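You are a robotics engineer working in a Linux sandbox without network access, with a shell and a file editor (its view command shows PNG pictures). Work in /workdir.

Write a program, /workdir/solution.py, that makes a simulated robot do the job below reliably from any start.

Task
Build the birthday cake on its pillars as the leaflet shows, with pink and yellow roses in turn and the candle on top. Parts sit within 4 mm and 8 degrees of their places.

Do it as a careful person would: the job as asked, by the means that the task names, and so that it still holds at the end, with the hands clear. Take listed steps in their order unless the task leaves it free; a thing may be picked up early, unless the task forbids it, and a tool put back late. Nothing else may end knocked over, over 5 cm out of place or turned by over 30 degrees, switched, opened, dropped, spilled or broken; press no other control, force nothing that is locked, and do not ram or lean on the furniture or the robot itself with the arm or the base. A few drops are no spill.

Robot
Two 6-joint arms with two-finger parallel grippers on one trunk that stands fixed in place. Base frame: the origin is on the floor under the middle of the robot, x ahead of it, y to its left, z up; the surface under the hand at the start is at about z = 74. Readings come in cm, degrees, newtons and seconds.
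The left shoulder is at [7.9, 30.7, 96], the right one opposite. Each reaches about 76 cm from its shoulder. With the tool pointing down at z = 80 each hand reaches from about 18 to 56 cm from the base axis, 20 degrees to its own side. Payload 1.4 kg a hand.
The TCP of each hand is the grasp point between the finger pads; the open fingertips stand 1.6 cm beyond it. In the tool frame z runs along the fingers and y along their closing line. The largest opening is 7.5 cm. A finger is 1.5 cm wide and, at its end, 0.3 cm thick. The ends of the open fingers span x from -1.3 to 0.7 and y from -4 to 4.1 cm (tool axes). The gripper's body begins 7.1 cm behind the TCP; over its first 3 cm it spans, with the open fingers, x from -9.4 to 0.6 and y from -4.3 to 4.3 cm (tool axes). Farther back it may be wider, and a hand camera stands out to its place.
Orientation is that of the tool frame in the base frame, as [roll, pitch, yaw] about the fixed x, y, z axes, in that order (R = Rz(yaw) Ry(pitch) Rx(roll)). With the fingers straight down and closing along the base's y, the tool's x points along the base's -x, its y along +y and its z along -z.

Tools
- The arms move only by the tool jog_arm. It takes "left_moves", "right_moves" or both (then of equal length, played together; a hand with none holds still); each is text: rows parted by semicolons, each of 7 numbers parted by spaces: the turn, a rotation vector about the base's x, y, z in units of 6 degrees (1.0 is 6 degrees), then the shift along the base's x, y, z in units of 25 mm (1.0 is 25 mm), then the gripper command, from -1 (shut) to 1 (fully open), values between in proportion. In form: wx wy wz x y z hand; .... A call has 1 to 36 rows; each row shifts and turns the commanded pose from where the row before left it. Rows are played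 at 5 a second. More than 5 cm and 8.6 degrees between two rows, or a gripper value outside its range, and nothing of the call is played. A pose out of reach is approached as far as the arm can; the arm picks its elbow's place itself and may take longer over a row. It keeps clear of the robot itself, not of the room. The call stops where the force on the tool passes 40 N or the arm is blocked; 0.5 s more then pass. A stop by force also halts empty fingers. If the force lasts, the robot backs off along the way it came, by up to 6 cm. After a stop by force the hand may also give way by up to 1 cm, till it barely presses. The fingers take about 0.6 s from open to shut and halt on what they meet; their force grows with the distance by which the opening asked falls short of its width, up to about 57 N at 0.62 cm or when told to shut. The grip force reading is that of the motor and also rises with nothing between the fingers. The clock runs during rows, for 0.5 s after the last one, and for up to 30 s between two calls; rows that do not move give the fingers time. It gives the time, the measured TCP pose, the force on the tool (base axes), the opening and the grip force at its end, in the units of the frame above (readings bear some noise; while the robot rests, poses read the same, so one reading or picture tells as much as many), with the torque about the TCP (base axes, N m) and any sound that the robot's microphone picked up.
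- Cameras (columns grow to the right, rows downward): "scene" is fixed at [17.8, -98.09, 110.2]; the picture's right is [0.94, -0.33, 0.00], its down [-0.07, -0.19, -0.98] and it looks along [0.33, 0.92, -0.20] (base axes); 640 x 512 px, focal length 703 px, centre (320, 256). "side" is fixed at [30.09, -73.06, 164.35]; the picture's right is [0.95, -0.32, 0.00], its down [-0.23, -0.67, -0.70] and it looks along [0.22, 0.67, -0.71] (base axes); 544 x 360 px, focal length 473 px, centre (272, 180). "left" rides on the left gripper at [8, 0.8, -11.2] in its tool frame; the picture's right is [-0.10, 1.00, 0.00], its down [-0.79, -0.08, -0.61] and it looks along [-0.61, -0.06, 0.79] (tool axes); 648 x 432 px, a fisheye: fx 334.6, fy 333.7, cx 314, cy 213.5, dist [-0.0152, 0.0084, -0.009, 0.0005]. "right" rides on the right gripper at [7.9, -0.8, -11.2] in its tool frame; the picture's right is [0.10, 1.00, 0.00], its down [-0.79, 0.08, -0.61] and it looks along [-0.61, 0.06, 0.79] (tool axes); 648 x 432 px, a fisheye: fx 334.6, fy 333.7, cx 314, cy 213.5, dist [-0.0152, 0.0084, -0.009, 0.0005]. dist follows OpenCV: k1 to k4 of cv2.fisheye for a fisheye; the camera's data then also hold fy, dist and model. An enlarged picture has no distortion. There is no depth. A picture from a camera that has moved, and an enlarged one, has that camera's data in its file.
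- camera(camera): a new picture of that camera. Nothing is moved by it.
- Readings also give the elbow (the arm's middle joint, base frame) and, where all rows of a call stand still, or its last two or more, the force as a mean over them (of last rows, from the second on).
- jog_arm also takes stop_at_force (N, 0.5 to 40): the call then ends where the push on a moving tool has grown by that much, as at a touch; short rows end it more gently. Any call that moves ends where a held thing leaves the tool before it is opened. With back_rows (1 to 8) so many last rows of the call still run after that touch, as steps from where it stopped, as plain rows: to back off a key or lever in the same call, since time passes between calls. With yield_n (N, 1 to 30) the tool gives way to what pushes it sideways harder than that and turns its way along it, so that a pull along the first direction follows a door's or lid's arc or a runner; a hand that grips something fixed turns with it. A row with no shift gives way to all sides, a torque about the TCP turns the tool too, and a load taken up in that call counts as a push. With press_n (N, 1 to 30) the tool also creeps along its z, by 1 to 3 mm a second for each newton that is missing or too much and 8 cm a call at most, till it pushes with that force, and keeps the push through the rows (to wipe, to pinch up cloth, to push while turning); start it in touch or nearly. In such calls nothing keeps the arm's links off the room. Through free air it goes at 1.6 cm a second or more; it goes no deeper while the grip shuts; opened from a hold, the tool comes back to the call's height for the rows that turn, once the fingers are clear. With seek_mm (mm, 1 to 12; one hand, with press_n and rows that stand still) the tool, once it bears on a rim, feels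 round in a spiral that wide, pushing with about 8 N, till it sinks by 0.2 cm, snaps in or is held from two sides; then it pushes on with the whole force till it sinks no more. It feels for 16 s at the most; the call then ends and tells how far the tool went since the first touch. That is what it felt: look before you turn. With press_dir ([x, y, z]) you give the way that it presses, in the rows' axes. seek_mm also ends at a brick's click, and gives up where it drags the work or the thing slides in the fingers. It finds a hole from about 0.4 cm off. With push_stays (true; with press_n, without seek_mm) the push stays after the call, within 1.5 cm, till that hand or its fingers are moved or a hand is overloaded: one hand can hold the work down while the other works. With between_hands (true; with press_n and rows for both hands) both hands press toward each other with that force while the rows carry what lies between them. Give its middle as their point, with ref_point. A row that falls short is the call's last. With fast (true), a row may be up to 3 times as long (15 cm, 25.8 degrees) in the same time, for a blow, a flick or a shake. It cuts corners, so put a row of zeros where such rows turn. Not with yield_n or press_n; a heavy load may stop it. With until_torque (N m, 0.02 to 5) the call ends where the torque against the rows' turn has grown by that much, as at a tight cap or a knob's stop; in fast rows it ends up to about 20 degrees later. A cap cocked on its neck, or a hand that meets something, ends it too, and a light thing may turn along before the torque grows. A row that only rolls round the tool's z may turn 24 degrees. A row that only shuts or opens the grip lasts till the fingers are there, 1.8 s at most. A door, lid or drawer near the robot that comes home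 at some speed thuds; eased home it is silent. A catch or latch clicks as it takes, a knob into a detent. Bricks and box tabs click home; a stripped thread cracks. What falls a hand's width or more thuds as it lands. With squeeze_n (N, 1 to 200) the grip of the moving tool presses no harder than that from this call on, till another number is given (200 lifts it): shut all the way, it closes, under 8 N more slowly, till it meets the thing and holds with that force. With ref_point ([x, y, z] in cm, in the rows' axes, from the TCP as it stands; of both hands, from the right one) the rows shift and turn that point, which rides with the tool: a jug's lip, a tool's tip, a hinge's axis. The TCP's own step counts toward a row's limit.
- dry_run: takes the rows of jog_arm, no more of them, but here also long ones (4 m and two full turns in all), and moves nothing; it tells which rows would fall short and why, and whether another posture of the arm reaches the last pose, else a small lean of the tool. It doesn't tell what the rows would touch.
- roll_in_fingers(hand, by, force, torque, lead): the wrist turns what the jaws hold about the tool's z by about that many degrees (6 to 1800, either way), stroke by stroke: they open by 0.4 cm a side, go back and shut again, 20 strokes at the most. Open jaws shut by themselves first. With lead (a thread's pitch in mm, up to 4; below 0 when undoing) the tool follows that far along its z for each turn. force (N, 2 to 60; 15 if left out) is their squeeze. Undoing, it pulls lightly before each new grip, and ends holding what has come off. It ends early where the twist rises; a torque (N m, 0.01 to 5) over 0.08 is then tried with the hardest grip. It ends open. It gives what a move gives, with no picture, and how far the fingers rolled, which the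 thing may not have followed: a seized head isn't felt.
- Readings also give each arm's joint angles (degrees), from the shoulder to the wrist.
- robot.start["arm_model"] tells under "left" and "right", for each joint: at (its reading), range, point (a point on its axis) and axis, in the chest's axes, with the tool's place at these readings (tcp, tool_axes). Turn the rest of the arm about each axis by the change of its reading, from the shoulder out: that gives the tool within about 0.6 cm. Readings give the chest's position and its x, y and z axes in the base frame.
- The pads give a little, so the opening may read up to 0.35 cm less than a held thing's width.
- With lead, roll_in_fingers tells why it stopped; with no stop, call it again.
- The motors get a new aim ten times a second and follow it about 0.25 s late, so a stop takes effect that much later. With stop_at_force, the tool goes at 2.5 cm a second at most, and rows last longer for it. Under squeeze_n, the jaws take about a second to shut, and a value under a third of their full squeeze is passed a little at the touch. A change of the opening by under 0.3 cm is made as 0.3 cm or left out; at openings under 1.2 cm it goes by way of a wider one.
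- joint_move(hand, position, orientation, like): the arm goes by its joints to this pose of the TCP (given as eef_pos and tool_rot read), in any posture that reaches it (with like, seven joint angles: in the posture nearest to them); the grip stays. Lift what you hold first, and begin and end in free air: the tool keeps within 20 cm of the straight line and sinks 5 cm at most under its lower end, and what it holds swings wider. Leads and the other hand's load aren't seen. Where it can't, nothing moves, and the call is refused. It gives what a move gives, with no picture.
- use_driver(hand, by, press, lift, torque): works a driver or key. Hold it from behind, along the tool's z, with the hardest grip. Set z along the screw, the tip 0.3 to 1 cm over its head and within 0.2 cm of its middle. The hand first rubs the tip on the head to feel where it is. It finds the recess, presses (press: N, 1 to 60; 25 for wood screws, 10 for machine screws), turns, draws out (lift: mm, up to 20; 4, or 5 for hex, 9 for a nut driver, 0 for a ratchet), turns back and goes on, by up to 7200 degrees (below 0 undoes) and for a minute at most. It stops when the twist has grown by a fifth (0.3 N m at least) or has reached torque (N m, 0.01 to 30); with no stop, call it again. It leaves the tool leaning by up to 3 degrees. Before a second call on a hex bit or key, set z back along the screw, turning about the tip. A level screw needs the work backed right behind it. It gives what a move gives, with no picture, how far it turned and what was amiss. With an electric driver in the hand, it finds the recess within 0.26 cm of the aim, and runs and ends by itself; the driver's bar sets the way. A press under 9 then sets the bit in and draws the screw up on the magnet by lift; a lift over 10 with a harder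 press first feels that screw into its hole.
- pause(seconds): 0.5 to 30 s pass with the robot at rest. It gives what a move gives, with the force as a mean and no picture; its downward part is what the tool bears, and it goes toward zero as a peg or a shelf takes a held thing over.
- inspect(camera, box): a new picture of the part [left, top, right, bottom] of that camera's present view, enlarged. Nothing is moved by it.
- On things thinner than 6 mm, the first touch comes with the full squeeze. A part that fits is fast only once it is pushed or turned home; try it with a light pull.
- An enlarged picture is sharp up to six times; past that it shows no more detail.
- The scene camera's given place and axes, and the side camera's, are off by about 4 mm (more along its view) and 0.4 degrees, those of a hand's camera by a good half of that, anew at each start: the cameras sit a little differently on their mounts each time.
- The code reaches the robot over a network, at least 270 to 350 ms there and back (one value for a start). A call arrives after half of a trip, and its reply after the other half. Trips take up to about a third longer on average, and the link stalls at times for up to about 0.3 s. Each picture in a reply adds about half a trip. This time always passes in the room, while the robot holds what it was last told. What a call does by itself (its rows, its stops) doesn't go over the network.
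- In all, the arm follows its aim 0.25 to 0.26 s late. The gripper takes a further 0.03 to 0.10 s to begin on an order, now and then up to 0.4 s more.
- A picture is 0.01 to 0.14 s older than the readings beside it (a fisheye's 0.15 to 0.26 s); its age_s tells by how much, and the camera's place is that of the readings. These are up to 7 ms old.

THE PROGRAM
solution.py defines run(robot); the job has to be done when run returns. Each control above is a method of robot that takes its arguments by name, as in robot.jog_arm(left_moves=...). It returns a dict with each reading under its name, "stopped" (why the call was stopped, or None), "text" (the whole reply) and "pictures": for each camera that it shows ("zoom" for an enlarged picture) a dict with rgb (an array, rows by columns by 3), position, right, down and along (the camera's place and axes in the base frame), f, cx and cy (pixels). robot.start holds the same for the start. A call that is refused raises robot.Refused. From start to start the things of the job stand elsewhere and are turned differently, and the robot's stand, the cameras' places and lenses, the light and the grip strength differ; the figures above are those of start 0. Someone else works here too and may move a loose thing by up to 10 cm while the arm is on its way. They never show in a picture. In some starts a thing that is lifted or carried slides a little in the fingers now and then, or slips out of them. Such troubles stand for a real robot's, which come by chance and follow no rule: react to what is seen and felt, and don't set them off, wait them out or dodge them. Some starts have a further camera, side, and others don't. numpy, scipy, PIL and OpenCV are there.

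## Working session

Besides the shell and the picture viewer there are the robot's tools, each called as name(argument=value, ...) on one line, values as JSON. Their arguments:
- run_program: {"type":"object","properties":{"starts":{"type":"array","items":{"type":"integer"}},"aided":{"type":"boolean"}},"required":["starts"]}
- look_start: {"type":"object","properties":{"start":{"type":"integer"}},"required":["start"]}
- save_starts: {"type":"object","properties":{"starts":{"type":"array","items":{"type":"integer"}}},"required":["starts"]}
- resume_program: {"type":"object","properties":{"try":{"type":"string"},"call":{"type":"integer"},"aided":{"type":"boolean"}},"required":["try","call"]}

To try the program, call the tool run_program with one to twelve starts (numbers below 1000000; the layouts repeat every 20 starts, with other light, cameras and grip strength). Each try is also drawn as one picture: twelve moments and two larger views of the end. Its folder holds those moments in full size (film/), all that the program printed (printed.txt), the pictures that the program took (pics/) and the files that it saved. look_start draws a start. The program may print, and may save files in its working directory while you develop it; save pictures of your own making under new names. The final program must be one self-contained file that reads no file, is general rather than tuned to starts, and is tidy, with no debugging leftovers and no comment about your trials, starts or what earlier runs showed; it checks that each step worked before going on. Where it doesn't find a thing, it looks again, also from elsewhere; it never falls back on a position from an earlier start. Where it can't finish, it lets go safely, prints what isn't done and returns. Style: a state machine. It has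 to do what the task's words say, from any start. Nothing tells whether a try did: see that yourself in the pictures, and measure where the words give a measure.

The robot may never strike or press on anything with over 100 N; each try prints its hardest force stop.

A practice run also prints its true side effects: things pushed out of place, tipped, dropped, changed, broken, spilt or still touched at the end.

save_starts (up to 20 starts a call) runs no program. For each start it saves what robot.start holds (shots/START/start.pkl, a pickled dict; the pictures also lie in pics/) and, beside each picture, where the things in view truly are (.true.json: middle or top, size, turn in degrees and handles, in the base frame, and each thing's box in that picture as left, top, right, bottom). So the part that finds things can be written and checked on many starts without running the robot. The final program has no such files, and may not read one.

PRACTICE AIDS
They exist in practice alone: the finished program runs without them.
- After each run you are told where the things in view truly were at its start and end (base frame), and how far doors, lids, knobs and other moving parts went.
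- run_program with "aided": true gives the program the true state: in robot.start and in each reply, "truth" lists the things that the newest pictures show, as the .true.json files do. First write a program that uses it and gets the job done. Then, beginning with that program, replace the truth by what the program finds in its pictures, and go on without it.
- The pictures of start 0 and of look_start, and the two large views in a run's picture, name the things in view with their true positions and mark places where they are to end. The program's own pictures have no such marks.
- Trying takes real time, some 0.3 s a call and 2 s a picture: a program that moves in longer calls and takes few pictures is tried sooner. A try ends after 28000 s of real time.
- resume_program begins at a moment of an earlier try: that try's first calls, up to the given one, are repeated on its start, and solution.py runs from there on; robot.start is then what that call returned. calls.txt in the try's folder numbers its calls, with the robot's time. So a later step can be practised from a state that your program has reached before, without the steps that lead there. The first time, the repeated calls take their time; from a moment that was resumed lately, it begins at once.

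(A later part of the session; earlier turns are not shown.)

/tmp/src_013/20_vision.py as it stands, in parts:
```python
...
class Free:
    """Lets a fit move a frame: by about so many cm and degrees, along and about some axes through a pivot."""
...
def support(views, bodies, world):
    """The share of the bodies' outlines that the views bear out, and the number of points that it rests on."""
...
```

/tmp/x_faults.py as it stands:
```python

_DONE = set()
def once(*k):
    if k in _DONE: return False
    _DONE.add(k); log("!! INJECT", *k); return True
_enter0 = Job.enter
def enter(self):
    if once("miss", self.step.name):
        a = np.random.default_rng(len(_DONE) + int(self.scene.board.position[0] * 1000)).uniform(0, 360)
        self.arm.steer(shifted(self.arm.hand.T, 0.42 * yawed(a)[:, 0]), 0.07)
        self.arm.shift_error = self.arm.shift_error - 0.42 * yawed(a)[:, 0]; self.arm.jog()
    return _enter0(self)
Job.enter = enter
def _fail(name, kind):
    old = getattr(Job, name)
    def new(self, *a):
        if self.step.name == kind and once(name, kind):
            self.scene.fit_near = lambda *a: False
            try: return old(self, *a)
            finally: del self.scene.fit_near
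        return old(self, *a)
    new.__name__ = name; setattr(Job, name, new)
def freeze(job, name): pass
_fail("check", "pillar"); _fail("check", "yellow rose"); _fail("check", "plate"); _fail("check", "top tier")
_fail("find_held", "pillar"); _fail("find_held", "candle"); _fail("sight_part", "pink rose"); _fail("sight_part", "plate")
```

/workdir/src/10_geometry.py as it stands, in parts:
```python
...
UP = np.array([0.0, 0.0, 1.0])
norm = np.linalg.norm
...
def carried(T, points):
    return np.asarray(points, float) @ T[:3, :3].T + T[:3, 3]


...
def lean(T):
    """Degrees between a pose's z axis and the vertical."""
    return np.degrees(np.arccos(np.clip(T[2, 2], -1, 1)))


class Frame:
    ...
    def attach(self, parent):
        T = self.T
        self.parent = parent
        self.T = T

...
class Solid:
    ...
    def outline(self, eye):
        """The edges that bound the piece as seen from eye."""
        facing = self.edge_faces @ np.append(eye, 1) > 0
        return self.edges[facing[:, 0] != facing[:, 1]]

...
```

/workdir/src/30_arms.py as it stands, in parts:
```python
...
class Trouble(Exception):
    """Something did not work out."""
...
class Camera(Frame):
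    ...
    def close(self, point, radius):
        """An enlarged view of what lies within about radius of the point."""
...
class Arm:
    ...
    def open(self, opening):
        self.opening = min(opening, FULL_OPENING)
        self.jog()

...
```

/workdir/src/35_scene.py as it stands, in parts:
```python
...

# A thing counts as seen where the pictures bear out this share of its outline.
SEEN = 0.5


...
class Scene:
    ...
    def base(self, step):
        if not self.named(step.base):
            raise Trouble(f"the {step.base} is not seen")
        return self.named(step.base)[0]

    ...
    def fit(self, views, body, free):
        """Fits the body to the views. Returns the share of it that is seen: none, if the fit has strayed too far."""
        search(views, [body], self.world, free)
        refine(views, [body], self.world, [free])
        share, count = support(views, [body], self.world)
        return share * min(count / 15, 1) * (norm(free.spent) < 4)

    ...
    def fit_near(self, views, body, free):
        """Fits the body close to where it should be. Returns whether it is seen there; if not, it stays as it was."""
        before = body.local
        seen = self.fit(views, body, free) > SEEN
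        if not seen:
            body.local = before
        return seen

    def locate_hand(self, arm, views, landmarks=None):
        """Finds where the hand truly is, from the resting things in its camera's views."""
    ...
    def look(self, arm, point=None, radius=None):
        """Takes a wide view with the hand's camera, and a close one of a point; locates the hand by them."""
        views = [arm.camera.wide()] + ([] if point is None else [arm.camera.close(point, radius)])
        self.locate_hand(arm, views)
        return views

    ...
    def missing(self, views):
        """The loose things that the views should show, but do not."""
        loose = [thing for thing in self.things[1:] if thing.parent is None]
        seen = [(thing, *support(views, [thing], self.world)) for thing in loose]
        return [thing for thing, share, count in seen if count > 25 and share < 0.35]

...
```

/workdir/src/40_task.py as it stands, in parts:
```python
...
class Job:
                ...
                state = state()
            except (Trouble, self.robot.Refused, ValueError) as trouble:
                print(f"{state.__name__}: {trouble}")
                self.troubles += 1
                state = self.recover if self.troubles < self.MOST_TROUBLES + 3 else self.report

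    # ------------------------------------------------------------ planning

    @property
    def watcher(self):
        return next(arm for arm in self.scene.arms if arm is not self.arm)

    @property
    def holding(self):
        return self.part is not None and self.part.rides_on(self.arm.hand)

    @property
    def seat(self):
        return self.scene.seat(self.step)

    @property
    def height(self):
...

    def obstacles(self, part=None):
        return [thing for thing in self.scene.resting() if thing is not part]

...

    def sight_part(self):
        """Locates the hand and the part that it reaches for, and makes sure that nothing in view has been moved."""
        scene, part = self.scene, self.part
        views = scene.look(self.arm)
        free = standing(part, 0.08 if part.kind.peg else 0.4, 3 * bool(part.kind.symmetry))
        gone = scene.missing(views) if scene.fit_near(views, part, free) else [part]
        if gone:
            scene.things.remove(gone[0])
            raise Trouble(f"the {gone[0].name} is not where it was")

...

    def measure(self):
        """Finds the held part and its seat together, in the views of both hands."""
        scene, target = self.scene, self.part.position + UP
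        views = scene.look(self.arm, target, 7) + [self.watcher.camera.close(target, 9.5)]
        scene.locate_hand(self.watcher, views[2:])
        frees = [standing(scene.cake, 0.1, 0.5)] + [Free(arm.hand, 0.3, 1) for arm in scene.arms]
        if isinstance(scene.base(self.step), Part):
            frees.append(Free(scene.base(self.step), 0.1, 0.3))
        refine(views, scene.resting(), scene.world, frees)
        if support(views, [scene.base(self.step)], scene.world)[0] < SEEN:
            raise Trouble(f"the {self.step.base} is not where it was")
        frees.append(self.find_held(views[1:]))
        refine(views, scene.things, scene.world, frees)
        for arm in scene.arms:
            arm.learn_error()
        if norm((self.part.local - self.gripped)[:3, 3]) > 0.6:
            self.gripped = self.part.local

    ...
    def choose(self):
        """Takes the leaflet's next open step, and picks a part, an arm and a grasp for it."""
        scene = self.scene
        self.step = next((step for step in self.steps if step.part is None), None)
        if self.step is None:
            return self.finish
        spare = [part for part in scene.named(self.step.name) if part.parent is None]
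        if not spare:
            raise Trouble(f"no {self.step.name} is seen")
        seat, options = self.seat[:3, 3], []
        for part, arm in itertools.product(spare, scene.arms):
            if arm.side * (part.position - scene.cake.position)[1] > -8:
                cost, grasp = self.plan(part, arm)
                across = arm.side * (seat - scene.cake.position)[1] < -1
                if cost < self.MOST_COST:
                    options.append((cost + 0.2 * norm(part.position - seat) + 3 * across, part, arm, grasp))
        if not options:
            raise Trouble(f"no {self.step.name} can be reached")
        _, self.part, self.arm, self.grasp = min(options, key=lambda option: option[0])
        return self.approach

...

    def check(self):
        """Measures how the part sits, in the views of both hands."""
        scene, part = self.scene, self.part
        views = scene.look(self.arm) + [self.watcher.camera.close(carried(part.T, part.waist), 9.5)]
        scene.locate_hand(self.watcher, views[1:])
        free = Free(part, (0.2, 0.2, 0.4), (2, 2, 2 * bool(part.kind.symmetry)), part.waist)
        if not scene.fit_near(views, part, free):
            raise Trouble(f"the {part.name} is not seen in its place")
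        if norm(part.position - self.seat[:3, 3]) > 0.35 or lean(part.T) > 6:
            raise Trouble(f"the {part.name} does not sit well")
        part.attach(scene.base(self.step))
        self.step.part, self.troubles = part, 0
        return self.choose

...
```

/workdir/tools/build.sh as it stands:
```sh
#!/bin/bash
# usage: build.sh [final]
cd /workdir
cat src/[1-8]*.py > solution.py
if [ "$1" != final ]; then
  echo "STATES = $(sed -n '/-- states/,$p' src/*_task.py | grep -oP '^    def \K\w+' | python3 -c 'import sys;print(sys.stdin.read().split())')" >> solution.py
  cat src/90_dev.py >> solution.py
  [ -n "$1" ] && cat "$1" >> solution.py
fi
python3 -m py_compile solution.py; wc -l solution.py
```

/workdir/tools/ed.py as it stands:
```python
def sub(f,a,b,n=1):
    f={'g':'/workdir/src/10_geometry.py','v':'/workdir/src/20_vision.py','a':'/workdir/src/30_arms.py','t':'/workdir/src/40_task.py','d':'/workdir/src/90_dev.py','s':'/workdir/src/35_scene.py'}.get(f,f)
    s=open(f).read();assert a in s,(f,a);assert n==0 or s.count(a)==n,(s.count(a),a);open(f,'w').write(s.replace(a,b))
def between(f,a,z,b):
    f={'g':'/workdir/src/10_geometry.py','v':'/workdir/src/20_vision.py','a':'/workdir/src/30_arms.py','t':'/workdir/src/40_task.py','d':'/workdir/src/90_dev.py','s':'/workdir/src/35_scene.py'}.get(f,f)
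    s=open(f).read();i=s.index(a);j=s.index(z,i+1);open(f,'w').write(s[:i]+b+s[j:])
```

View /workdir/start0/pics/000_side.png

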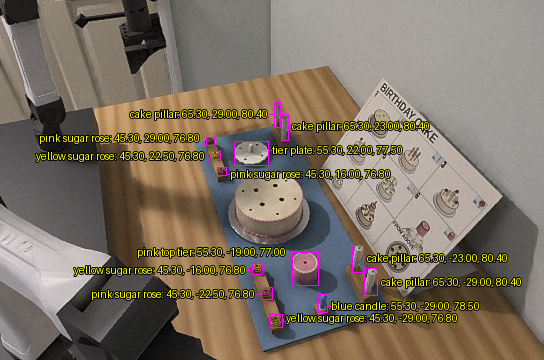

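```bash
cd /workdir && cp -r src /tmp/src_017 && python3 - <<'EOF'
exec(open('tools/ed.py').read())
sub('s','''# A thing counts as seen where the pictures bear out this share of its outline.
SEEN = 0.5
''','''# A thing counts as seen where the pictures bear out this share of its outline,
# and as hidden where they should show fewer points of it than this.
SEEN = 0.5
FEWEST_POINTS = 15
''')
sub('s','min(count / 15, 1)','min(count / FEWEST_POINTS, 1)')
sub('t','''        gone = scene.missing(views) if scene.fit_near(views, part, free) else [part]
''','''        hidden = support(views, [part], scene.world)[1] < FEWEST_POINTS
        gone = scene.missing(views) if hidden or scene.fit_near(views, part, free) else [part]
''')
sub('t','''    def obstacles(self, part=None):
''','''    @property
    def seated(self):
        return norm(self.part.position - self.seat[:3, 3]) < 0.35 and lean(self.part.T) < 6

    def obstacles(self, part=None):
''')
sub('t','''    def measure(self):
        """Finds the held part and its seat together, in the views of both hands."""
        scene, target = self.scene, self.part.position + UP
        views = scene.look(self.arm, target, 7) + [self.watcher.camera.close(target, 9.5)]
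        scene.locate_hand(self.watcher, views[2:])
''','''    def measure(self):
        """Finds the held part and its seat together."""
        scene, views = self.scene, self.look_from_both(self.part.position + UP)
''')
sub('t','''    def sight_part(self):
''','''    def look_from_both(self, target):
        """Takes a wide view with the working hand, and a close one of the point with each; locates the hands by them."""
        views = self.scene.look(self.arm, target, 7) + [self.watcher.camera.close(target, 9.5)]
        self.scene.locate_hand(self.watcher, views[2:])
        return views

    def sight_part(self):
''')
sub('t','''            raise Trouble(f"no {self.step.name} is seen")
''','''            raise Trouble(f"no {self.step.name} is seen")
        if self.part in spare and self.seated:
            return self.check
''')
between('t','    def check(self):','        part.attach(scene.base(self.step))','''    def check(self):
        """Measures how the part sits, and counts the step as done if it sits well."""
        scene, part = self.scene, self.part
        views = self.look_from_both(carried(part.T, part.waist))
        free = Free(part, (0.2, 0.2, 0.4), (2, 2, 2 * bool(part.kind.symmetry)), part.waist)
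        if not scene.fit_near(views[1:], part, free):
            raise Trouble(f"the {part.name} is not seen in its place")
        if not self.seated:
            raise Trouble(f"the {part.name} does not sit well")
''')
EOF
python3 tools/margins.py 013; tools/build.sh /tmp/x_faults.py
```

```text
013_start6 BACK_OUT BACK_OUT t=675.6 call=423 cpu=114 yellow rose [ 0.   6.3 -1.6] left bearing -52 tilt 37
ALIGN candle 17 share [0.83 0.85 0.92] n 123.0 spent [0.3  0.64 0.7 ]
ALIGN pillar 76 share [0.75 0.85 0.94] n 165.0 spent [0.5 0.9 1.3]
ALIGN plate 16 share [0.94 0.95 0.96] n 286.0 spent [0.3  0.55 0.6 ]
ALIGN rose 105 share [0.81 0.89 0.93] n 31.0 spent [0.4  0.66 1.8 ]
ALIGN tier 22 share [0.82 0.83 0.86] n 173.0 spent [1.2 1.9 2.2]
APPROACH candle 16 share [0.95 0.96 0.98] n 46.0 spent [0.25 0.3  0.3 ]
APPROACH pillar 64 share [0.62 0.79 0.94] n 47.0 spent [0.3 0.7 1. ]
APPROACH plate 16 share [0.92 0.95 0.96] n 105.0 spent [0.3 0.4 0.5]
APPROACH rose 96 share [0.89 0.93 0.97] n 27.0 spent [0.5 0.9 1. ]
APPROACH tier 16 share [0.96 0.97 0.99] n 56.0 spent [0.5 0.7 1. ]
CHECK candle 8 share [0.96 0.97 0.99] n 135.0 spent [0.15 0.23 0.3 ]
CHECK pillar 32 share [0.85 0.87 0.93] n 105.0 spent [0.2 0.4 0.4]
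CHECK plate 8 share [0.95 0.96 0.96] n 206.0 spent [0.2  0.33 0.4 ]
CHECK rose 48 share [0.91 0.93 0.97] n 30.0 spent [0.6  0.83 1.2 ]
CHECK tier 8 share [0.99 0.99 0.99] n 150.0 spent [0.1 0.2 0.2]
ENTER candle 8 share [0.9  0.92 0.96] n 105.0 spent [0.3  0.53 0.6 ]
ENTER pillar 32 share [0.84 0.88 0.93] n 139.0 spent [0.5 0.8 1. ]
ENTER plate 8 share [0.93 0.94 0.95] n 264.0 spent [0.4 0.5 0.5]
ENTER rose 49 share [0.82 0.86 0.93] n 20.0 spent [0.4 0.6 1.9]
ENTER tier 8 share [0.85 0.85 0.86] n 173.0 spent [1.   2.48 2.9 ]
GRIP candle 8 share [0.86 0.89 0.94] n 85.0 spent [0.4  0.73 0.8 ]
GRIP pillar 32 share [0.74 0.88 0.99] n 135.0 spent [0.6  1.38 1.7 ]
GRIP plate 8 share [0.95 0.95 0.97] n 252.0 spent [0.25 0.3  0.3 ]
GRIP rose 48 share [0.85 0.9  0.97] n 58.0 spent [0.85 1.1  1.1 ]
GRIP tier 8 share [0.87 0.87 0.9 ] n 105.0 spent [1.3  1.46 1.6 ]
enter pillar off [0.05 0.09] mean [0.01 0.01] depth [0.37 0.58 0.86] lean [0.3 0.9]
enter rose off [0.05 0.14] mean [ 0.01 -0.  ] depth [0.21 0.59 1.02] lean [1.2 9. ]
enter plate off [0.05 0.08] mean [-0. -0.] depth [0.5  0.56 0.63] lean [0.2 0.3]
enter tier off [0.06 0.19] mean [-0.    0.01] depth [0.46 0.51 0.57] lean [0.45 2.7 ]
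enter candle off [0.06 0.09] mean [-0.01 -0.03] depth [0.49 0.64 0.84] lean [0.3 0.8]
hand SURVEY [0.76 0.76 0.76 0.78] 328.0
hand APPROACH [0.87 0.89 0.91 0.94] 210.0
hand ALIGN [0.66 0.87 0.9  0.93] 526.0
hand ENTER [0.85 0.88 0.89 0.93] 599.0
hand CHECK [0.85 0.89 0.9  0.93] 189.0
{'SURVEY': 8, 'CHOOSE': 112, 'APPROACH': 104, 'GRIP': 104, 'CARRY': 104, 'ALIGN': 105, 'ENTER': 105, 'INSERT': 104, 'RELEASE': 104, 'CHECK': 104, 'FINISH': 8, 'REPORT': 8, 'BACK_OUT': 1}
1501 solution.py
```

run_program(starts=[108,109,111], aided=true)

```text
start 108: the program ran to its end; ended at 1017 s after 648 calls; force stops 0; side effects: none; picture: runs/018_start108/film.png
truly, at the start (base frame, cm): cake pillar middle [65.3, 23.0, 80.4], turned -90.0 degrees; cake pillar middle [65.3, 29.0, 80.4], turned -90.0 degrees; cake pillar middle [65.3, -29.0, 80.4], turned -90.0 degrees; cake pillar middle [65.3, -23.0, 80.4], turned -90.0 degrees; pink sugar rose middle [45.3, 16.0, 76.8], turned -90.0 degrees; yellow sugar rose middle [45.3, 22.5, 76.8], turned -90.0 degrees; pink sugar rose middle [45.3, -22.5, 76.8], turned -90.0 degrees; yellow sugar rose middle [45.3, -16.0, 76.8], turned -90.0 degrees; pink sugar rose middle [45.3, 29.0, 76.8], turned -90.0 degrees; yellow sugar rose middle [45.3, -29.0, 76.8], turned -90.0 degrees; tier plate middle [55.3, 22.0, 77.5], turned -90.0 degrees; pink top tier middle [55.3, -19.0, 77.0], turned -90.0 degrees; blue candle middle [55.3, -29.0, 78.5], turned -90.0 degrees; iced cake middle [53.3, 0.0, 78.4], turned -90.0 degrees; blue work board middle [55.3, 0.0, 75.9], turned -90.0 degrees
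truly, at the end (base frame, cm): cake pillar middle [55.8, 2.3, 81.6], turned -87.0 degrees; cake pillar middle [50.9, 2.4, 81.6], turned -90.0 degrees; cake pillar middle [50.9, -2.4, 81.6], turned -91.0 degrees; cake pillar middle [55.7, -2.5, 81.6], turned -88.0 degrees; pink sugar rose middle [58.7, 3.2, 82.0], turned -92.0 degrees; yellow sugar rose middle [53.3, 6.3, 82.0], turned -89.0 degrees; pink sugar rose middle [53.3, -6.4, 82.0], turned -90.0 degrees; yellow sugar rose middle [58.7, -3.2, 82.0], turned -90.0 degrees; pink sugar rose middle [47.8, 3.1, 82.0], turned -90.0 degrees; yellow sugar rose middle [47.9, -3.2, 82.0], turned -91.0 degrees; tier plate middle [53.4, 0.0, 88.0], turned -90.0 degrees; pink top tier middle [53.5, 0.1, 89.1], turned -91.0 degrees; blue candle middle [53.4, 0.1, 93.1], turned -91.0 degrees; iced cake middle [53.3, 0.0, 78.4], turned -90.0 degrees; blue work board middle [55.3, 0.0, 75.9], turned -90.0 degrees
grip: the pillar is not seen in the fingers
check: the pillar is not seen in its place
approach: the pink rose is not where it was
check: the yellow rose is not seen in its place
approach: the plate is not where it was
check: the plate is not seen in its place
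check: the top tier is not seen in its place
grip: the candle is not seen in the fingers
The cake is built.

start 109: the program ran to its end; ended at 1061 s after 698 calls; force stops 0; side effects: none; picture: runs/018_start109/film.png
truly, at the start (base frame, cm): cake pillar middle [65.3, 23.0, 80.4], turned -90.0 degrees; cake pillar middle [65.3, 29.0, 80.4], turned -90.0 degrees; cake pillar middle [65.3, -29.0, 80.4], turned -90.0 degrees; cake pillar middle [65.3, -23.0, 80.4], turned -90.0 degrees; pink sugar rose middle [45.3, 16.0, 76.8], turned -90.0 degrees; yellow sugar rose middle [45.3, 22.5, 76.8], turned -90.0 degrees; pink sugar rose middle [45.3, -22.5, 76.8], turned -90.0 degrees; yellow sugar rose middle [45.3, -16.0, 76.8], turned -90.0 degrees; pink sugar rose middle [45.3, 29.0, 76.8], turned -90.0 degrees; yellow sugar rose middle [45.3, -29.0, 76.8], turned -90.0 degrees; tier plate middle [55.3, 22.0, 77.5], turned -90.0 degrees; pink top tier middle [55.3, -19.0, 77.0], turned -90.0 degrees; blue candle middle [55.3, -29.0, 78.5], turned -90.0 degrees; iced cake middle [53.3, 0.0, 78.4], turned -90.0 degrees; blue work board middle [55.3, 0.0, 75.9], turned -90.0 degrees
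truly, at the end (base frame, cm): cake pillar middle [55.7, 2.4, 81.6], turned -83.0 degrees; cake pillar middle [50.9, 2.4, 81.6], turned -89.0 degrees; cake pillar middle [50.9, -2.4, 81.6], turned -91.0 degrees; cake pillar middle [55.7, -2.4, 81.6], turned -91.0 degrees; pink sugar rose middle [58.7, 3.1, 82.0], turned -90.0 degrees; yellow sugar rose middle [53.3, 6.3, 82.0], turned -90.0 degrees; pink sugar rose middle [53.4, -6.3, 82.0], turned -91.0 degrees; yellow sugar rose middle [58.8, -3.2, 82.0], turned -90.0 degrees; pink sugar rose middle [47.9, 3.1, 82.0], turned -90.0 degrees; yellow sugar rose middle [47.8, -3.1, 82.0], turned -91.0 degrees; tier plate middle [53.4, -0.1, 88.0], turned -90.0 degrees; pink top tier middle [53.4, -0.2, 89.1], turned -90.0 degrees; blue candle middle [53.3, -0.2, 93.1], turned -90.0 degrees; iced cake middle [53.3, 0.0, 78.4], turned -90.0 degrees; blue work board middle [55.3, 0.0, 75.9], turned -90.0 degrees
grip: the pillar is not seen in the fingers
check: the pillar is not seen in its place
approach: the pink rose is not where it was
check: the yellow rose is not seen in its place
approach: the plate is not where it was
carry: the left arm stopped: stopped in row 6 (left hand): the held thing left the tool; the commanded pose is now the measured one
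check: the plate is not seen in its place
check: the top tier is not seen in its place
grip: the candle is not seen in the fingers
The cake is built.

start 111: the program ran to its end; ended at 1064 s after 700 calls; force stops 0; side effects: none; picture: runs/018_start111/film.png
truly, at the start (base frame, cm): cake pillar middle [65.3, 23.0, 80.4], turned -90.0 degrees; cake pillar middle [65.3, 29.0, 80.4], turned -90.0 degrees; cake pillar middle [65.3, -29.0, 80.4], turned -90.0 degrees; cake pillar middle [65.3, -23.0, 80.4], turned -90.0 degrees; pink sugar rose middle [45.3, 16.0, 76.8], turned -90.0 degrees; yellow sugar rose middle [45.3, 22.5, 76.8], turned -90.0 degrees; pink sugar rose middle [45.3, -22.5, 76.8], turned -90.0 degrees; yellow sugar rose middle [45.3, -16.0, 76.8], turned -90.0 degrees; pink sugar rose middle [45.3, 29.0, 76.8], turned -90.0 degrees; yellow sugar rose middle [45.3, -29.0, 76.8], turned -90.0 degrees; tier plate middle [55.3, 22.0, 77.5], turned -90.0 degrees; pink top tier middle [55.3, -19.0, 77.0], turned -90.0 degrees; blue candle middle [55.3, -29.0, 78.5], turned -90.0 degrees; iced cake middle [53.3, 0.0, 78.4], turned -90.0 degrees; blue work board middle [55.3, 0.0, 75.9], turned -90.0 degrees
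truly, at the end (base frame, cm): cake pillar middle [55.8, 2.3, 81.6], turned -94.0 degrees; cake pillar middle [50.9, 2.3, 81.6], turned -88.0 degrees; cake pillar middle [51.0, -2.4, 81.6], turned -90.0 degrees; cake pillar middle [55.8, -2.4, 81.6], turned -85.0 degrees; pink sugar rose middle [58.9, 3.1, 82.0], turned -92.0 degrees; yellow sugar rose middle [47.9, -3.2, 82.0], turned -90.0 degrees; pink sugar rose middle [53.4, -6.4, 82.0], turned -91.0 degrees; yellow sugar rose middle [63.0, -3.1, 77.6], turned -115.0 degrees; pink sugar rose middle [47.9, 3.1, 82.0], turned -90.0 degrees; yellow sugar rose middle [58.8, -3.2, 82.0], turned -84.0 degrees; tier plate middle [55.3, 22.0, 77.5], turned -90.0 degrees; pink top tier middle [55.3, -19.0, 77.0], turned -90.0 degrees; blue candle middle [55.3, -29.0, 78.5], turned -90.0 degrees; iced cake middle [53.3, 0.0, 78.4], turned -90.0 degrees; blue work board middle [55.3, 0.0, 75.9], turned -90.0 degrees
grip: the pillar is not seen in the fingers
check: the pillar is not seen in its place
approach: the pink rose is not where it was
check: the yellow rose is not seen in its place
choose: no yellow rose is seen
choose: no yellow rose is seen
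choose: no yellow rose is seen
choose: no yellow rose is seen
choose: no yellow rose is seen
choose: no yellow rose is seen
choose: no yellow rose is seen
choose: no yellow rose is seen
Not placed: yellow rose, plate, top tier, candle
```

```bash
cd /workdir && grep -n "INJECT\|TROUBLE" runs/018_start111/log.txt | head -40; awk '/INJECT miss yellow rose/{f=1} f{print; n++} n>130{exit}' runs/018_start111/log.txt | cut -c1-220
```

```text
68:!! INJECT find_held pillar
69:!! TROUBLE the pillar is not seen in the fingers
98:!! INJECT miss pillar
149:!! INJECT check pillar
153:!! TROUBLE the pillar is not seen in its place
358:!! INJECT sight_part pink rose
360:!! TROUBLE the pink rose is not where it was
415:!! INJECT miss pink rose
598:!! INJECT miss yellow rose
622:!! INJECT check yellow rose
626:!! TROUBLE the yellow rose is not seen in its place
823:!! TROUBLE no yellow rose is seen
863:!! TROUBLE no yellow rose is seen
903:!! TROUBLE no yellow rose is seen
943:!! TROUBLE no yellow rose is seen
983:!! TROUBLE no yellow rose is seen
1023:!! TROUBLE no yellow rose is seen
1063:!! TROUBLE no yellow rose is seen
1103:!! TROUBLE no yellow rose is seen
!! INJECT miss yellow rose
      jog#411 r hand [57.79 -3.35 85.62] miss [ 0.02 -0.07 -0.16] F [ 1.1  0.5 -0.3] w 2.18
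      jog#412 r hand [57.73 -3.28 85.63] miss [-0.05  0.03 -0.09] F [-0.1  0.7 -0.5] w 2.18
      jog#413 r hand [57.81 -3.34 85.68] miss [ 0.06 -0.06 -0.01] F [ 0.3 -0.2  0. ] w 2.18
      jog#414 r hand [57.72 -3.31 85.66] miss [-0.08  0.01 -0.05] F [ 0.3 -0.2  0. ] w 2.18
      jog#415 r hand [57.78 -3.22 85.9 ] miss [0.03 0.08 0.18] F [-0.7  0.1 -0.5] w 2.18
      jog#416 r hand [57.72 -3.29 85.8 ] miss [-0.06 -0.05 -0.06] F [ 1.5 -0.1 -0.1] w 2.18
      jog#417 r hand [58.13 -3.33 85.8 ] miss [ 0.42 -0.05  0.  ] F [-0.2  1.   0.5] w 2.18
ENTER t=645.6 call=417 cpu=101 yellow rose [ 5.5 -3.2 -1.6] right bearing -5 tilt 43
      jog#418 r hand [58.17 -3.34 85.57] miss [ 0.02 -0.01  0.12] F [0.3 0.  0.7] w 2.18
      jog#419 r hand [58.21 -3.37 85.28] miss [ 0.04 -0.03  0.06] F [-1.2 -1.4  0.3] w 2.18
      jog#420 r hand [58.35 -3.25 85.2 ] miss [0.16 0.1  0.27] F [-1.1 -1.2  1.3] w 2.18
      jog#421 r hand [58.48 -3.36 84.98] miss [ 0.18 -0.06  0.13] F [-2.6 -3.2  2.9] w 2.18
      jog#422 r hand [58.47 -3.29 84.79] miss [0.04 0.06 0.09] F [-0.1  1.7  2.9] w 2.18
    hand r err [ 0.31 -0.77 -0.58] [0.35 2.07 2.88] sup 0.78 1124
    hand l err [ 0.09 -0.1   0.01] [-0.72  0.04 -0.96] sup 0.85 701
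    near yellow rose [59.07 -3.33 81.46] lean 0.4 share 0.54/52 spent 0.7  est-true [ 0.57 -0.13 -0.34] tilt 14 yaw -87.0 o066
    measure off [0.11 0.06 1.34] lean 0.3 yaw -0.6 local [1.71 0.02 3.19] cake [53.54 -0.17 81.71] -0.8 ['0.91/11', '0.38/39'] est-true [ 0.56 -0.15 -0.35] tilt 14 yaw -87.0
INSERT t=652.8 call=425 cpu=104 yellow rose [ 5.5 -3.2 -1.6] right bearing -5 tilt 45
      jog#426 r hand [58.26 -3.27 83.99] miss [0.23 0.03 0.07] F [-1.1 -1.2  3.8] w 2.18
      jog#427 r hand [58.35 -3.24 83.74] miss [0.09 0.03 0.22] F [ 0.1 -0.4  4.6] w 2.18
RELEASE t=660.3 call=427 cpu=104 yellow rose [ 5.5 -3.2 -1.6] right bearing -5 tilt 45
      jog#428 r hand [58.05 -3.34 83.3 ] miss [-0.3  -0.1  -0.44] F [-0.8 -0.3  5.3] w 2.96
      jog#429 r hand [57.65 -3.52 85.78] miss [-0.4  -0.18 -0.57] F [ 1.8  2.1 -0.7] w 2.96
!! INJECT check yellow rose
CHECK t=663.6 call=429 cpu=104 yellow rose [ 5.5 -3.2 -1.6] right bearing -5 tilt 44
    hand r err [ 0.19 -0.7  -0.92] [0.22 1.57 2.77] sup 0.79 1217
    hand l err [ 0.03 -0.01 -0.28] [-0.94 -0.32 -0.72] sup 0.85 740
!! TROUBLE the yellow rose is not seen in its place
RECOVER t=663.6 call=432 cpu=106 yellow rose [ 5.5 -3.2 -1.6] right bearing -5 tilt 44
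SURVEY t=663.6 call=432 cpu=106 yellow rose [ 5.5 -3.2 -1.6] right bearing -5 tilt 44
      jog#433 r hand [57.65 -3.32 88.85] miss [ 0.08  0.1  -0.18] F [-0.3 -0.2 -1.2] w 2.96
      jog#434 r hand [ 30.9  -42.02  99.27] miss [-0.1  -0.02  0.27] F [-0.5  0.4 -0.3] w 2.96
      jog#435 l hand [31.15 42.04 99.24] miss [0.15 0.04 0.24] F [0.1 0.2 0.4] w 7.47
    hand l err [-0.27  0.19  0.26] [-0.52 -1.12 -1.4 ] sup 0.91 444
    hand r err [-0.06  0.22 -0.26] [-1.47 -0.22  5.  ] sup 0.86 449
    near cake [53.48 -0.15 81.77] lean 0.0 share 0.85/136 spent 1.9   o067
    best yellow rose [45.56 15.84 75.07] yaw -0.1 lean 0.0 share 0.11 est-true [ 0.26 -6.66 -0.13] tilt 0 yaw -90.0
    best yellow rose [45.57 28.84 75.08] yaw -0.1 lean 0.0 share 0.09 est-true [ 0.27  6.34 -0.12] tilt 0 yaw -90.0
    best yellow rose [ 45.46 -16.16  75.08] yaw -0.1 lean 0.0 share 0.13 est-true [ 0.16 12.84 -0.12] tilt 0 yaw -90.0
    best yellow rose [ 45.45 -22.67  75.07] yaw -0.1 lean 0.0 share 0.10 est-true [ 0.15  6.33 -0.13] tilt 0 yaw -90.0
    stock 14 o068
      jog#440 r hand [ 30.15 -15.86  95.87] miss [ 0.15  0.14 -0.13] F [ 0.2 -0.2 -0.5] w 2.96
      jog#441 l hand [29.78 15.88 95.76] miss [-0.22 -0.12 -0.24] F [-0.1 -0.8  0.1] w 7.47
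    hand l err [-0.33 -0.39  0.03] [ 0.15 -0.81 -1.52] sup 0.89 593
    hand r err [-0.11 -0.41 -0.48] [0.48 1.45 2.88] sup 0.93 595
    near cake [53.45 -0.17 81.83] lean 0.0 share 0.87/194 spent 1.6  est-true [ 0.15 -0.17 -0.17] tilt 0 yaw -90.0 o069
    best yellow rose [45.56 15.82 75.07] yaw -0.1 lean 0.0 share 0.08 est-true [ 0.26 -6.68 -0.13] tilt 0 yaw -90.0
    best yellow rose [45.58 28.83 75.08] yaw -0.1 lean 0.0 share 0.08 est-true [ 0.28  6.33 -0.12] tilt 0 yaw -90.0
    best yellow rose [ 45.44 -16.12  75.07] yaw -0.1 lean 0.0 share 0.14 est-true [ 0.14 12.88 -0.13] tilt 0 yaw -90.0
    best yellow rose [ 45.46 -22.66  75.07] yaw -0.1 lean 0.0 share 0.10 est-true [ 0.16  6.34 -0.13] tilt 0 yaw -90.0
    stock 14 o070
      jog#446 r hand [ 30.18 -26.07 101.19] miss [ 0.18 -0.07  0.19] F [ 0.   0.4 -0.2] w 2.96
      jog#447 l hand [ 30.09  26.25 100.78] miss [ 0.09  0.25 -0.22] F [-0.8 -1.  -0.7] w 7.47
    hand l err [-0.27 -0.25  0.19] [-0.15 -1.09 -1.6 ] sup 0.94 537
    hand r err [-0.24 -0.08 -0.33] [-0.39  1.35  3.73] sup 0.93 551
    near cake [53.43 -0.18 81.86] lean 0.0 share 0.88/175 spent 0.7  est-true [ 0.13 -0.18 -0.14] tilt 0 yaw -90.0 o071
    best yellow rose [45.56 15.85 75.08] yaw -0.1 lean 0.0 share 0.11 est-true [ 0.26 -6.65 -0.12] tilt 0 yaw -90.0
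    best yellow rose [45.57 28.85 75.08] yaw -0.1 lean 0.0 share 0.12 est-true [ 0.27  6.35 -0.12] tilt 0 yaw -90.0
    best yellow rose [ 45.45 -16.15  75.07] yaw -0.1 lean 0.0 share 0.12 est-true [ 0.15 12.85 -0.13] tilt 0 yaw -90.0
    best yellow rose [ 45.46 -22.66  75.07] yaw -0.1 lean 0.0 share 0.10 est-true [ 0.16  6.34 -0.13] tilt 0 yaw -90.0
    stock 14 o072
CHOOSE t=694.9 call=451 cpu=111 yellow rose [ 5.5 -3.2 -1.6] right bearing -0 tilt 33
    plan yellow rose [45.47 22.33 75.06] left cost 3.01 bearing -10 tilt 50
    plan yellow rose [ 45.44 -29.2   75.03] right cost 2.75 bearing -5 tilt 45
APPROACH t=694.9 call=451 cpu=113 yellow rose [ 5.5 -3.2 -1.6] right bearing -0 tilt 33
      jog#452 l hand [51.02 16.48 94.99] miss [-0.26 -0.04  0.4 ] F [-1.1  0.5 -0.5] w 7.47
      jog#453 r hand [ 44.4  -28.88  81.77] miss [-0.21  0.24  0.12] F [-0.5 -0.6  0.4] w 4.66
    hand r err [-0.16 -0.07 -0.4 ] [-0.75  1.64  3.7 ] sup 0.94 534
    near yellow rose [ 45.49 -29.21  75.06] lean 0.0 share 0.91/35 spent 1.0  est-true [ 0.19 -0.21 -0.14] tilt 0 yaw -90.0 o073
      jog#455 r hand [ 44.68 -29.25  81.61] miss [ 0.03 -0.11 -0.08] F [-0.8  0.5  0.6] w 4.66
      jog#456 r hand [ 44.69 -29.07  79.36] miss [0.04 0.07 0.02] F [-0.2 -0.5  1.2] w 4.66
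    hand r err [-0.29 -0.23 -0.32] [-0.28  1.84  3.97] sup 0.92 493
    near yellow rose [ 45.44 -29.16  75.04] lean 0.0 share 0.97/34 spent 1.0  est-true [ 0.14 -0.16 -0.16] tilt 0 yaw -90.0 o074
      jog#458 r hand [ 44.58 -29.17  78.56] miss [-0.03 -0.08 -0.06] F [ 0.2 -0.4  1.2] w 4.66
GRIP t=714.6 call=458 cpu=114 yellow rose [ 5.5 -3.2 -1.6] right bearing -5 tilt 45
      jog#459 r hand [ 44.63 -29.13  78.53] miss [ 0.05  0.04 -0.03] F [-0.6 -0.5 -0.4] w 2.18
      jog#460 r hand [ 44.63 -29.13  78.53] miss [0. 0. 0.] F [ 0.5 -0.4  0.2] w 2.18
      jog#461 r hand [ 44.43 -29.2   81.82] miss [-0.2  -0.07  0.09] F [ 0.6  0.3 -0.6] w 2.18
    near yellow rose [ 44.91 -29.23  78.49] lean 1.5 share 0.99/74 spent 1.0  est-true [-0.23 -0.23  0.08] tilt 1 yaw -90.0 o075
CARRY t=721.4 call=462 cpu=114 yellow rose [ 5.5 -3.2 -1.6] right bearing -5 tilt 45
      jog#463 r hand [ 44.53 -29.31  89.41] miss [ 0.1  -0.11 -0.11] F [-0.3 -0.2 -1.3] w 2.18
      jog#464 r hand [58.52 -3.41 89.71] miss [ 0.05 -0.07  0.19] F [-1.9 -1.1 -0.4] w 2.18
      jog#465 r hand [58.31 -3.34 86.61] miss [-0.16 -0.   -0.19] F [-1.5 -1.7 -0.7] w 2.18
ALIGN t=729.5 call=465 cpu=115 yellow rose [ 5.5 -3.2 -1.6] right bearing -6 tilt 44
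    hand r err [ 0.13 -0.83 -0.67] [-0.04  1.65  2.85] sup 0.79 1108
    hand l err [-0.11  0.06 -0.08] [-1.35 -0.16 -1.07] sup 0.89 734
    near yellow rose [59.37 -4.1  82.88] lean 1.5 share 0.82/90 spent 0.8  est-true [ 0.18 -0.16 -0.12] tilt 2 yaw -90.0 o076
    measure off [ 0.39 -0.76  2.61] lean 1.8 yaw 0.1 local [ 1.94 -0.06  2.82] cake [53.54 -0.15 81.87] -0.5 ['0.84/56', '0.82/33'] est-true [ 0.19 -0.17 -0.12] tilt 2 yaw -90.0
      jog#469 r hand [58.61 -3.4  85.83] miss [ 0.22 -0.16  0.18] F [0.5 0.9 4.1] w 2.18
    hand r err [ 0.43 -0.81 -0.77] [0.32 1.94 2.81] sup 0.78 1092
    hand l err [ 0.08  0.02 -0.06] [-1.12 -0.16 -1.04] sup 0.89 747
    near yellow rose [59.33 -3.59 82.36] lean 2.1 share 0.84/43 spent 0.9  est-true [ 0.17 -0.29 -0.24] tilt 1 yaw -91.0 o077
    measure off [ 0.4  -0.1   2.15] lean 2.2 yaw -1.0 local [ 1.96 -0.03  2.75] cake [53.51 -0.29 81.81] -0.8 ['1.00/10', '0.79/34'] est-true [ 0.16 -0.31 -0.24] tilt 1 yaw -91.0
      jog#473 r hand [58.41 -3.27 85.68] miss [-0.07  0.16  0.13] F [0.2 1.2 2.3] w 2.18
      jog#474 r hand [58.42 -3.28 85.45] miss [-0.03  0.09 -0.15] F [-2.  -1.5  1. ] w 2.18
      jog#475 r hand [58.44 -3.3  85.49] miss [-0.01  0.05 -0.  ] F [-1.2 -0.6 -0.7] w 2.18
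      jog#476 r hand [58.48 -3.33 85.6 ] miss [0.02 0.01 0.09] F [-0.4 -0.4  1.1] w 2.18
      jog#477 r hand [58.54 -3.38 85.63] miss [0.05 0.01 0.05] F [-0.9 -0.9  0.5] w 2.18
      jog#478 r hand [58.49 -3.49 85.41] miss [-0.04 -0.09 -0.2 ] F [-1.   0.7 -0.6] w 2.18
      jog#479 r hand [58.42 -3.41 85.4 ] miss [-0.08  0.06 -0.08] F [ 0.   0.1 -0.7] w 2.18
    hand r err [ 0.19 -0.73 -0.81] [0.04 1.73 2.73] sup 0.85 1150
    hand l err [ 0.02 -0.05 -0.16] [-1.23 -0.23 -1.  ] sup 0.87 731
    near yellow rose [58.68 -3.25 82.02] lean 1.2 share 0.93/30 spent 0.8  est-true [ 0.21 -0.26 -0.18] tilt 2 yaw -90.0 o078
    measure off [-0.27  0.27  1.81] lean 0.8 yaw -0.3 local [ 1.97 -0.    2.77] cake [53.56 -0.29 81.81] -0.9 ['1.00/4', '0.89/27'] est-true [ 0.22 -0.26 -0.18] tilt 2 yaw -90.0
      jog#483 r hand [58.54 -3.51 85.5 ] miss [ 0.03 -0.05 -0.07] F [ 1.1  0.6 -0.2] w 2.18
    hand r err [ 0.17 -0.62 -0.85] [0.07 1.8  2.72] sup 0.85 1162
    hand l err [ 0.11 -0.04 -0.14] [-1.12 -0.24 -0.99] sup 0.87 737
    near yellow rose [58.89 -3.47 82.09] lean 0.1 share 0.91/45 spent 0.9  est-true [ 0.19 -0.27 -0.21] tilt 2 yaw -90.0 o079
    measure off [-0.1   0.07  1.87] lean 0.9 yaw -0.1 local [ 2.   -0.01  2.76] cake [53.55 -0.3  81.81] -0.8 ['1.00/11', '0.91/33'] est-true [ 0.19 -0.26 -0.22] tilt 2 yaw -90.0
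      jog#487 r hand [58.37 -3.5  85.49] miss [-0.14 -0.04 -0.1 ] F [ 0.9  0.7 -0.2] w 2.18
      jog#488 r hand [58.6  -3.47 85.81] miss [ 0.15 -0.    0.26] F [1.7 0.9 0.1] w 2.18
      jog#489 r hand [58.47 -3.64 85.43] miss [-0.08 -0.17 -0.29] F [-1.4 -2.1 -1.1] w 2.18
      jog#490 r hand [58.54 -3.46 85.72] miss [0.06 0.12 0.24] F [ 1.1  1.2 -0.5] w 2.18
      jog#491 r hand [58.49 -3.43 85.59] miss [-0.02  0.03 -0.06] F [0.7 1.9 0.2] w 2.18
ENTER t=761.9 call=491 cpu=124 yellow rose [ 5.5 -3.2 -1.6] right bearing -6 tilt 44
      jog#492 r hand [58.49 -3.42 85.43] miss [0.01 0.02 0.19] F [0.5 0.7 0.6] w 2.18
      jog#493 r hand [58.64 -3.42 85.28] miss [0.16 0.02 0.2 ] F [0.6 0.1 2.3] w 2.18
      jog#494 r hand [58.72 -3.38 85.15] miss [0.13 0.07 0.22] F [-1.7  0.1  3.2] w 2.18
    hand r err [ 0.34 -0.77 -0.44] [-0.07  2.66  2.73] sup 0.70 1142
    hand l err [ 0.17 -0.13  0.38] [-0.8   0.35 -1.36] sup 0.77 738
    near yellow rose [59.33 -3.45 82.14] lean 2.9 share 0.88/48 spent 0.9  est-true [ 0.05 -0.16 -0.06] tilt 2 yaw -90.0 o080
    measure off [ 0.49 -0.09  2.1 ] lean 3.1 yaw -0.6 local [ 1.93 -0.01  2.87] cake [53.41 -0.16 81.64] -0.4 ['0.77/13', '0.83/36'] est-true [ 0.05 -0.15 -0.06] tilt 2 yaw -90.0
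BACK_OUT t=766.2 call=497 cpu=128 yellow rose [ 5.5 -3.2 -1.6] right bearing -6 tilt 45
      jog#498 r hand [58.72 -3.43 85.63] miss [ 0.03 -0.03 -0.21] F [-2.  -0.4  1.7] w 2.18
ALIGN t=772.2 call=498 cpu=128 yellow rose [ 5.5 -3.2 -1.6] right bearing -6 tilt 45
    hand r err [ 0.13 -0.62 -0.61] [-0.1   1.86  2.76] sup 0.77 1086
    hand l err [-0.17 -0.07 -0.16] [-1.51 -0.21 -0.95] sup 0.83 731
    near yellow rose [59.53 -3.63 82.04] lean 4.2 share 0.83/47 spent 1.0  est-true [ 0.21 -0.33 -0.16] tilt 2 yaw -90.0 o081
    measure off [ 0.59 -0.11  2.07] lean 4.3 yaw -0.8 local [ 1.89 -0.02  2.86] cake [53.49 -0.32 81.56] -0.7 ['1.00/15', '0.74/35'] est-true [ 0.19 -0.35 -0.18] tilt 2 yaw -90.0
      jog#502 r hand [58.25 -3.49 85.17] miss [-0.22 -0.03 -0.19] F [-1.5 -1.6 -0.4] w 2.18
```

```bash
cd /workdir && sed -n 560,598p runs/018_start111/log.txt | cut -c1-220; ls runs/018_start111 | head -20; ls runs/018_start111/pics | sed -n 1,5p; ls runs/018_start111/pics | grep -E "^(42[0-9]|43[0-9])"; python3 - <<'EOF'
import cv2,numpy as np
a=[cv2.imread(f'/workdir/runs/018_start111/o0{n}.jpg') for n in (65,66)]
print([x.shape for x in a])
w=max(x.shape[1] for x in a)
cv2.imwrite('/tmp/m.png',np.vstack([np.pad(x,((0,0),(0,w-x.shape[1]),(0,0))) for x in a]))
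EOF
```

```text
APPROACH t=586.5 call=380 cpu=94 yellow rose [ 5.5 -3.2 -1.6] right bearing 34 tilt 35
      jog#381 r hand [53.1  -6.66 89.42] miss [-0.11 -0.02  0.03] F [ 0.6 -0.6 -0.6] w 4.66
      jog#382 r hand [ 44.42 -16.23  89.34] miss [-0.17 -0.13 -0.05] F [-0.2  0.6 -0.1] w 4.66
      jog#383 r hand [ 44.67 -15.75  81.96] miss [0.08 0.35 0.27] F [0.5 0.2 1.5] w 4.66
    hand r err [ 0.13 -0.66 -0.52] [0.04 1.74 3.11] sup 0.91 645
    near yellow rose [ 45.42 -16.13  75.07] lean 0.0 share 0.91/35 spent 0.4  est-true [ 0.12 -0.13 -0.13] tilt 0 yaw -90.0 o061
      jog#385 r hand [ 44.58 -16.06  81.59] miss [-0.01 -0.01 -0.1 ] F [1.3 0.2 0.9] w 4.66
      jog#386 r hand [ 44.61 -16.27  79.34] miss [ 0.02 -0.22 -0.  ] F [-1.  -0.2  0.4] w 4.66
    hand r err [ 0.01 -0.46 -0.52] [-0.06  1.69  2.95] sup 0.93 630
    near yellow rose [ 45.37 -16.18  75.04] lean 0.0 share 1.00/31 spent 1.1  est-true [ 0.07 -0.18 -0.16] tilt 0 yaw -90.0 o062
      jog#388 r hand [ 44.5  -16.11  78.56] miss [-0.04 -0.   -0.05] F [-0.4 -0.1  0.7] w 4.66
GRIP t=605.0 call=388 cpu=95 yellow rose [ 5.5 -3.2 -1.6] right bearing -5 tilt 45
      jog#389 r hand [ 44.58 -16.12  78.51] miss [ 0.08 -0.01 -0.05] F [ 0.2 -0.6  1.1] w 2.18
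      jog#390 r hand [ 44.58 -16.12  78.51] miss [0. 0. 0.] F [-0.8 -0.7  0.4] w 2.18
      jog#391 r hand [ 44.41 -16.18  81.62] miss [-0.17 -0.06 -0.09] F [ 0.   0.2 -0.4] w 2.18
    near yellow rose [ 45.34 -16.21  78.11] lean 2.3 share 0.99/76 spent 0.7  est-true [ 0.18 -0.01 -0.1 ] tilt 1 yaw -89.0 o063
CARRY t=611.4 call=392 cpu=95 yellow rose [ 5.5 -3.2 -1.6] right bearing -4 tilt 45
      jog#393 r hand [ 44.66 -16.19  90.04] miss [ 0.25 -0.01  0.02] F [-0.1  0.4 -0.3] w 2.18
      jog#394 r hand [57.75 -3.26 90.06] miss [-0.41  0.03  0.04] F [-0.7 -1.  -0.2] w 2.18
      jog#395 r hand [58.15 -3.39 87.13] miss [-0.01 -0.1   0.11] F [0.  0.3 0.4] w 2.18
ALIGN t=618.6 call=395 cpu=96 yellow rose [ 5.5 -3.2 -1.6] right bearing -5 tilt 43
    hand r err [ 0.06 -0.51 -0.67] [-0.2   1.85  2.64] sup 0.82 1114
    hand l err [-0.03 -0.   -0.02] [-0.85 -0.02 -1.02] sup 0.94 750
    near yellow rose [59.1  -3.56 83.34] lean 1.4 share 0.95/81 spent 0.8  est-true [ 0.32 -0.13 -0.26] tilt 1 yaw -90.0 o064
    measure off [ 0.08 -0.23  3.11] lean 1.8 yaw -0.2 local [ 1.82 -0.06  3.23] cake [53.59 -0.13 81.83] -0.7 ['1.00/36', '0.89/47'] est-true [ 0.33 -0.14 -0.26] tilt 1 yaw -90.0
      jog#399 r hand [58.27 -3.27 85.67] miss [ 0.18 -0.02 -0.15] F [0.9 0.6 0. ] w 2.18
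      jog#400 r hand [58.34 -3.21 85.87] miss [0.16 0.04 0.11] F [-0.9 -0.1 -1. ] w 2.18
      jog#401 r hand [58.22 -3.21 85.74] miss [-0.02  0.01 -0.11] F [-1.1 -1.2 -0.4] w 2.18
      jog#402 r hand [58.08 -3.28 85.72] miss [-0.11 -0.06 -0.05] F [ 1.2  1.4 -0.3] w 2.18
      jog#403 r hand [58.11 -3.18 85.86] miss [0.01 0.08 0.09] F [-0.4 -0.1 -0.2] w 2.18
      jog#404 r hand [58.11 -3.18 85.86] miss [0.   0.02 0.01] F [-0.3  0.  -0.5] w 2.18
      jog#405 r hand [58.1  -3.14 85.84] miss [-0.01  0.08 -0.  ] F [ 1.   0.  -0.4] w 2.18
    hand r err [ 0.32 -0.72 -0.78] [0.31 1.92 2.86] sup 0.85 1176
    hand l err [ 0.13  0.03 -0.12] [-0.7  -0.18 -0.89] sup 0.95 742
    near yellow rose [59.09 -3.45 82.19] lean 0.3 share 0.93/75 spent 0.4  est-true [ 0.28 -0.16 -0.21] tilt 1 yaw -90.0 o065
    measure off [ 0.12 -0.04  1.98] lean 0.7 yaw -0.3 local [1.86 0.01 3.14] cake [53.56 -0.16 81.81] -0.8 ['0.96/23', '0.87/45'] est-true [ 0.28 -0.14 -0.21] tilt 1 yaw -90.0
      jog#409 r hand [58.22 -3.3  85.95] miss [0.03 0.04 0.18] F [ 1.8  0.8 -0.2] w 2.18
      jog#410 r hand [58.19 -3.33 85.78] miss [ 0.01 -0.   -0.06] F [-0.7  0.3  0.7] w 2.18
!! INJECT miss yellow rose
calls.txt
film
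film.png
log.txt
o001.jpg
o002.jpg
o003.jpg
o004.jpg
o005.jpg
o006.jpg
o007.jpg
o008.jpg
o009.jpg
o010.jpg
o011.jpg
o012.jpg
o013.jpg
o014.jpg
o015.jpg
o016.jpg
000_left.json
000_left.png
000_right.json
000_right.png
000_scene.json
422_right.json
422_right.png
423_zoom.json
423_zoom.png
424_zoom.json
424_zoom.png
428_right.json
428_right.png
431_right.json
431_right.png
436_zoom.json
436_zoom.png
[(648, 1296, 3), (648, 1296, 3)]
```

View /tmp/m.png

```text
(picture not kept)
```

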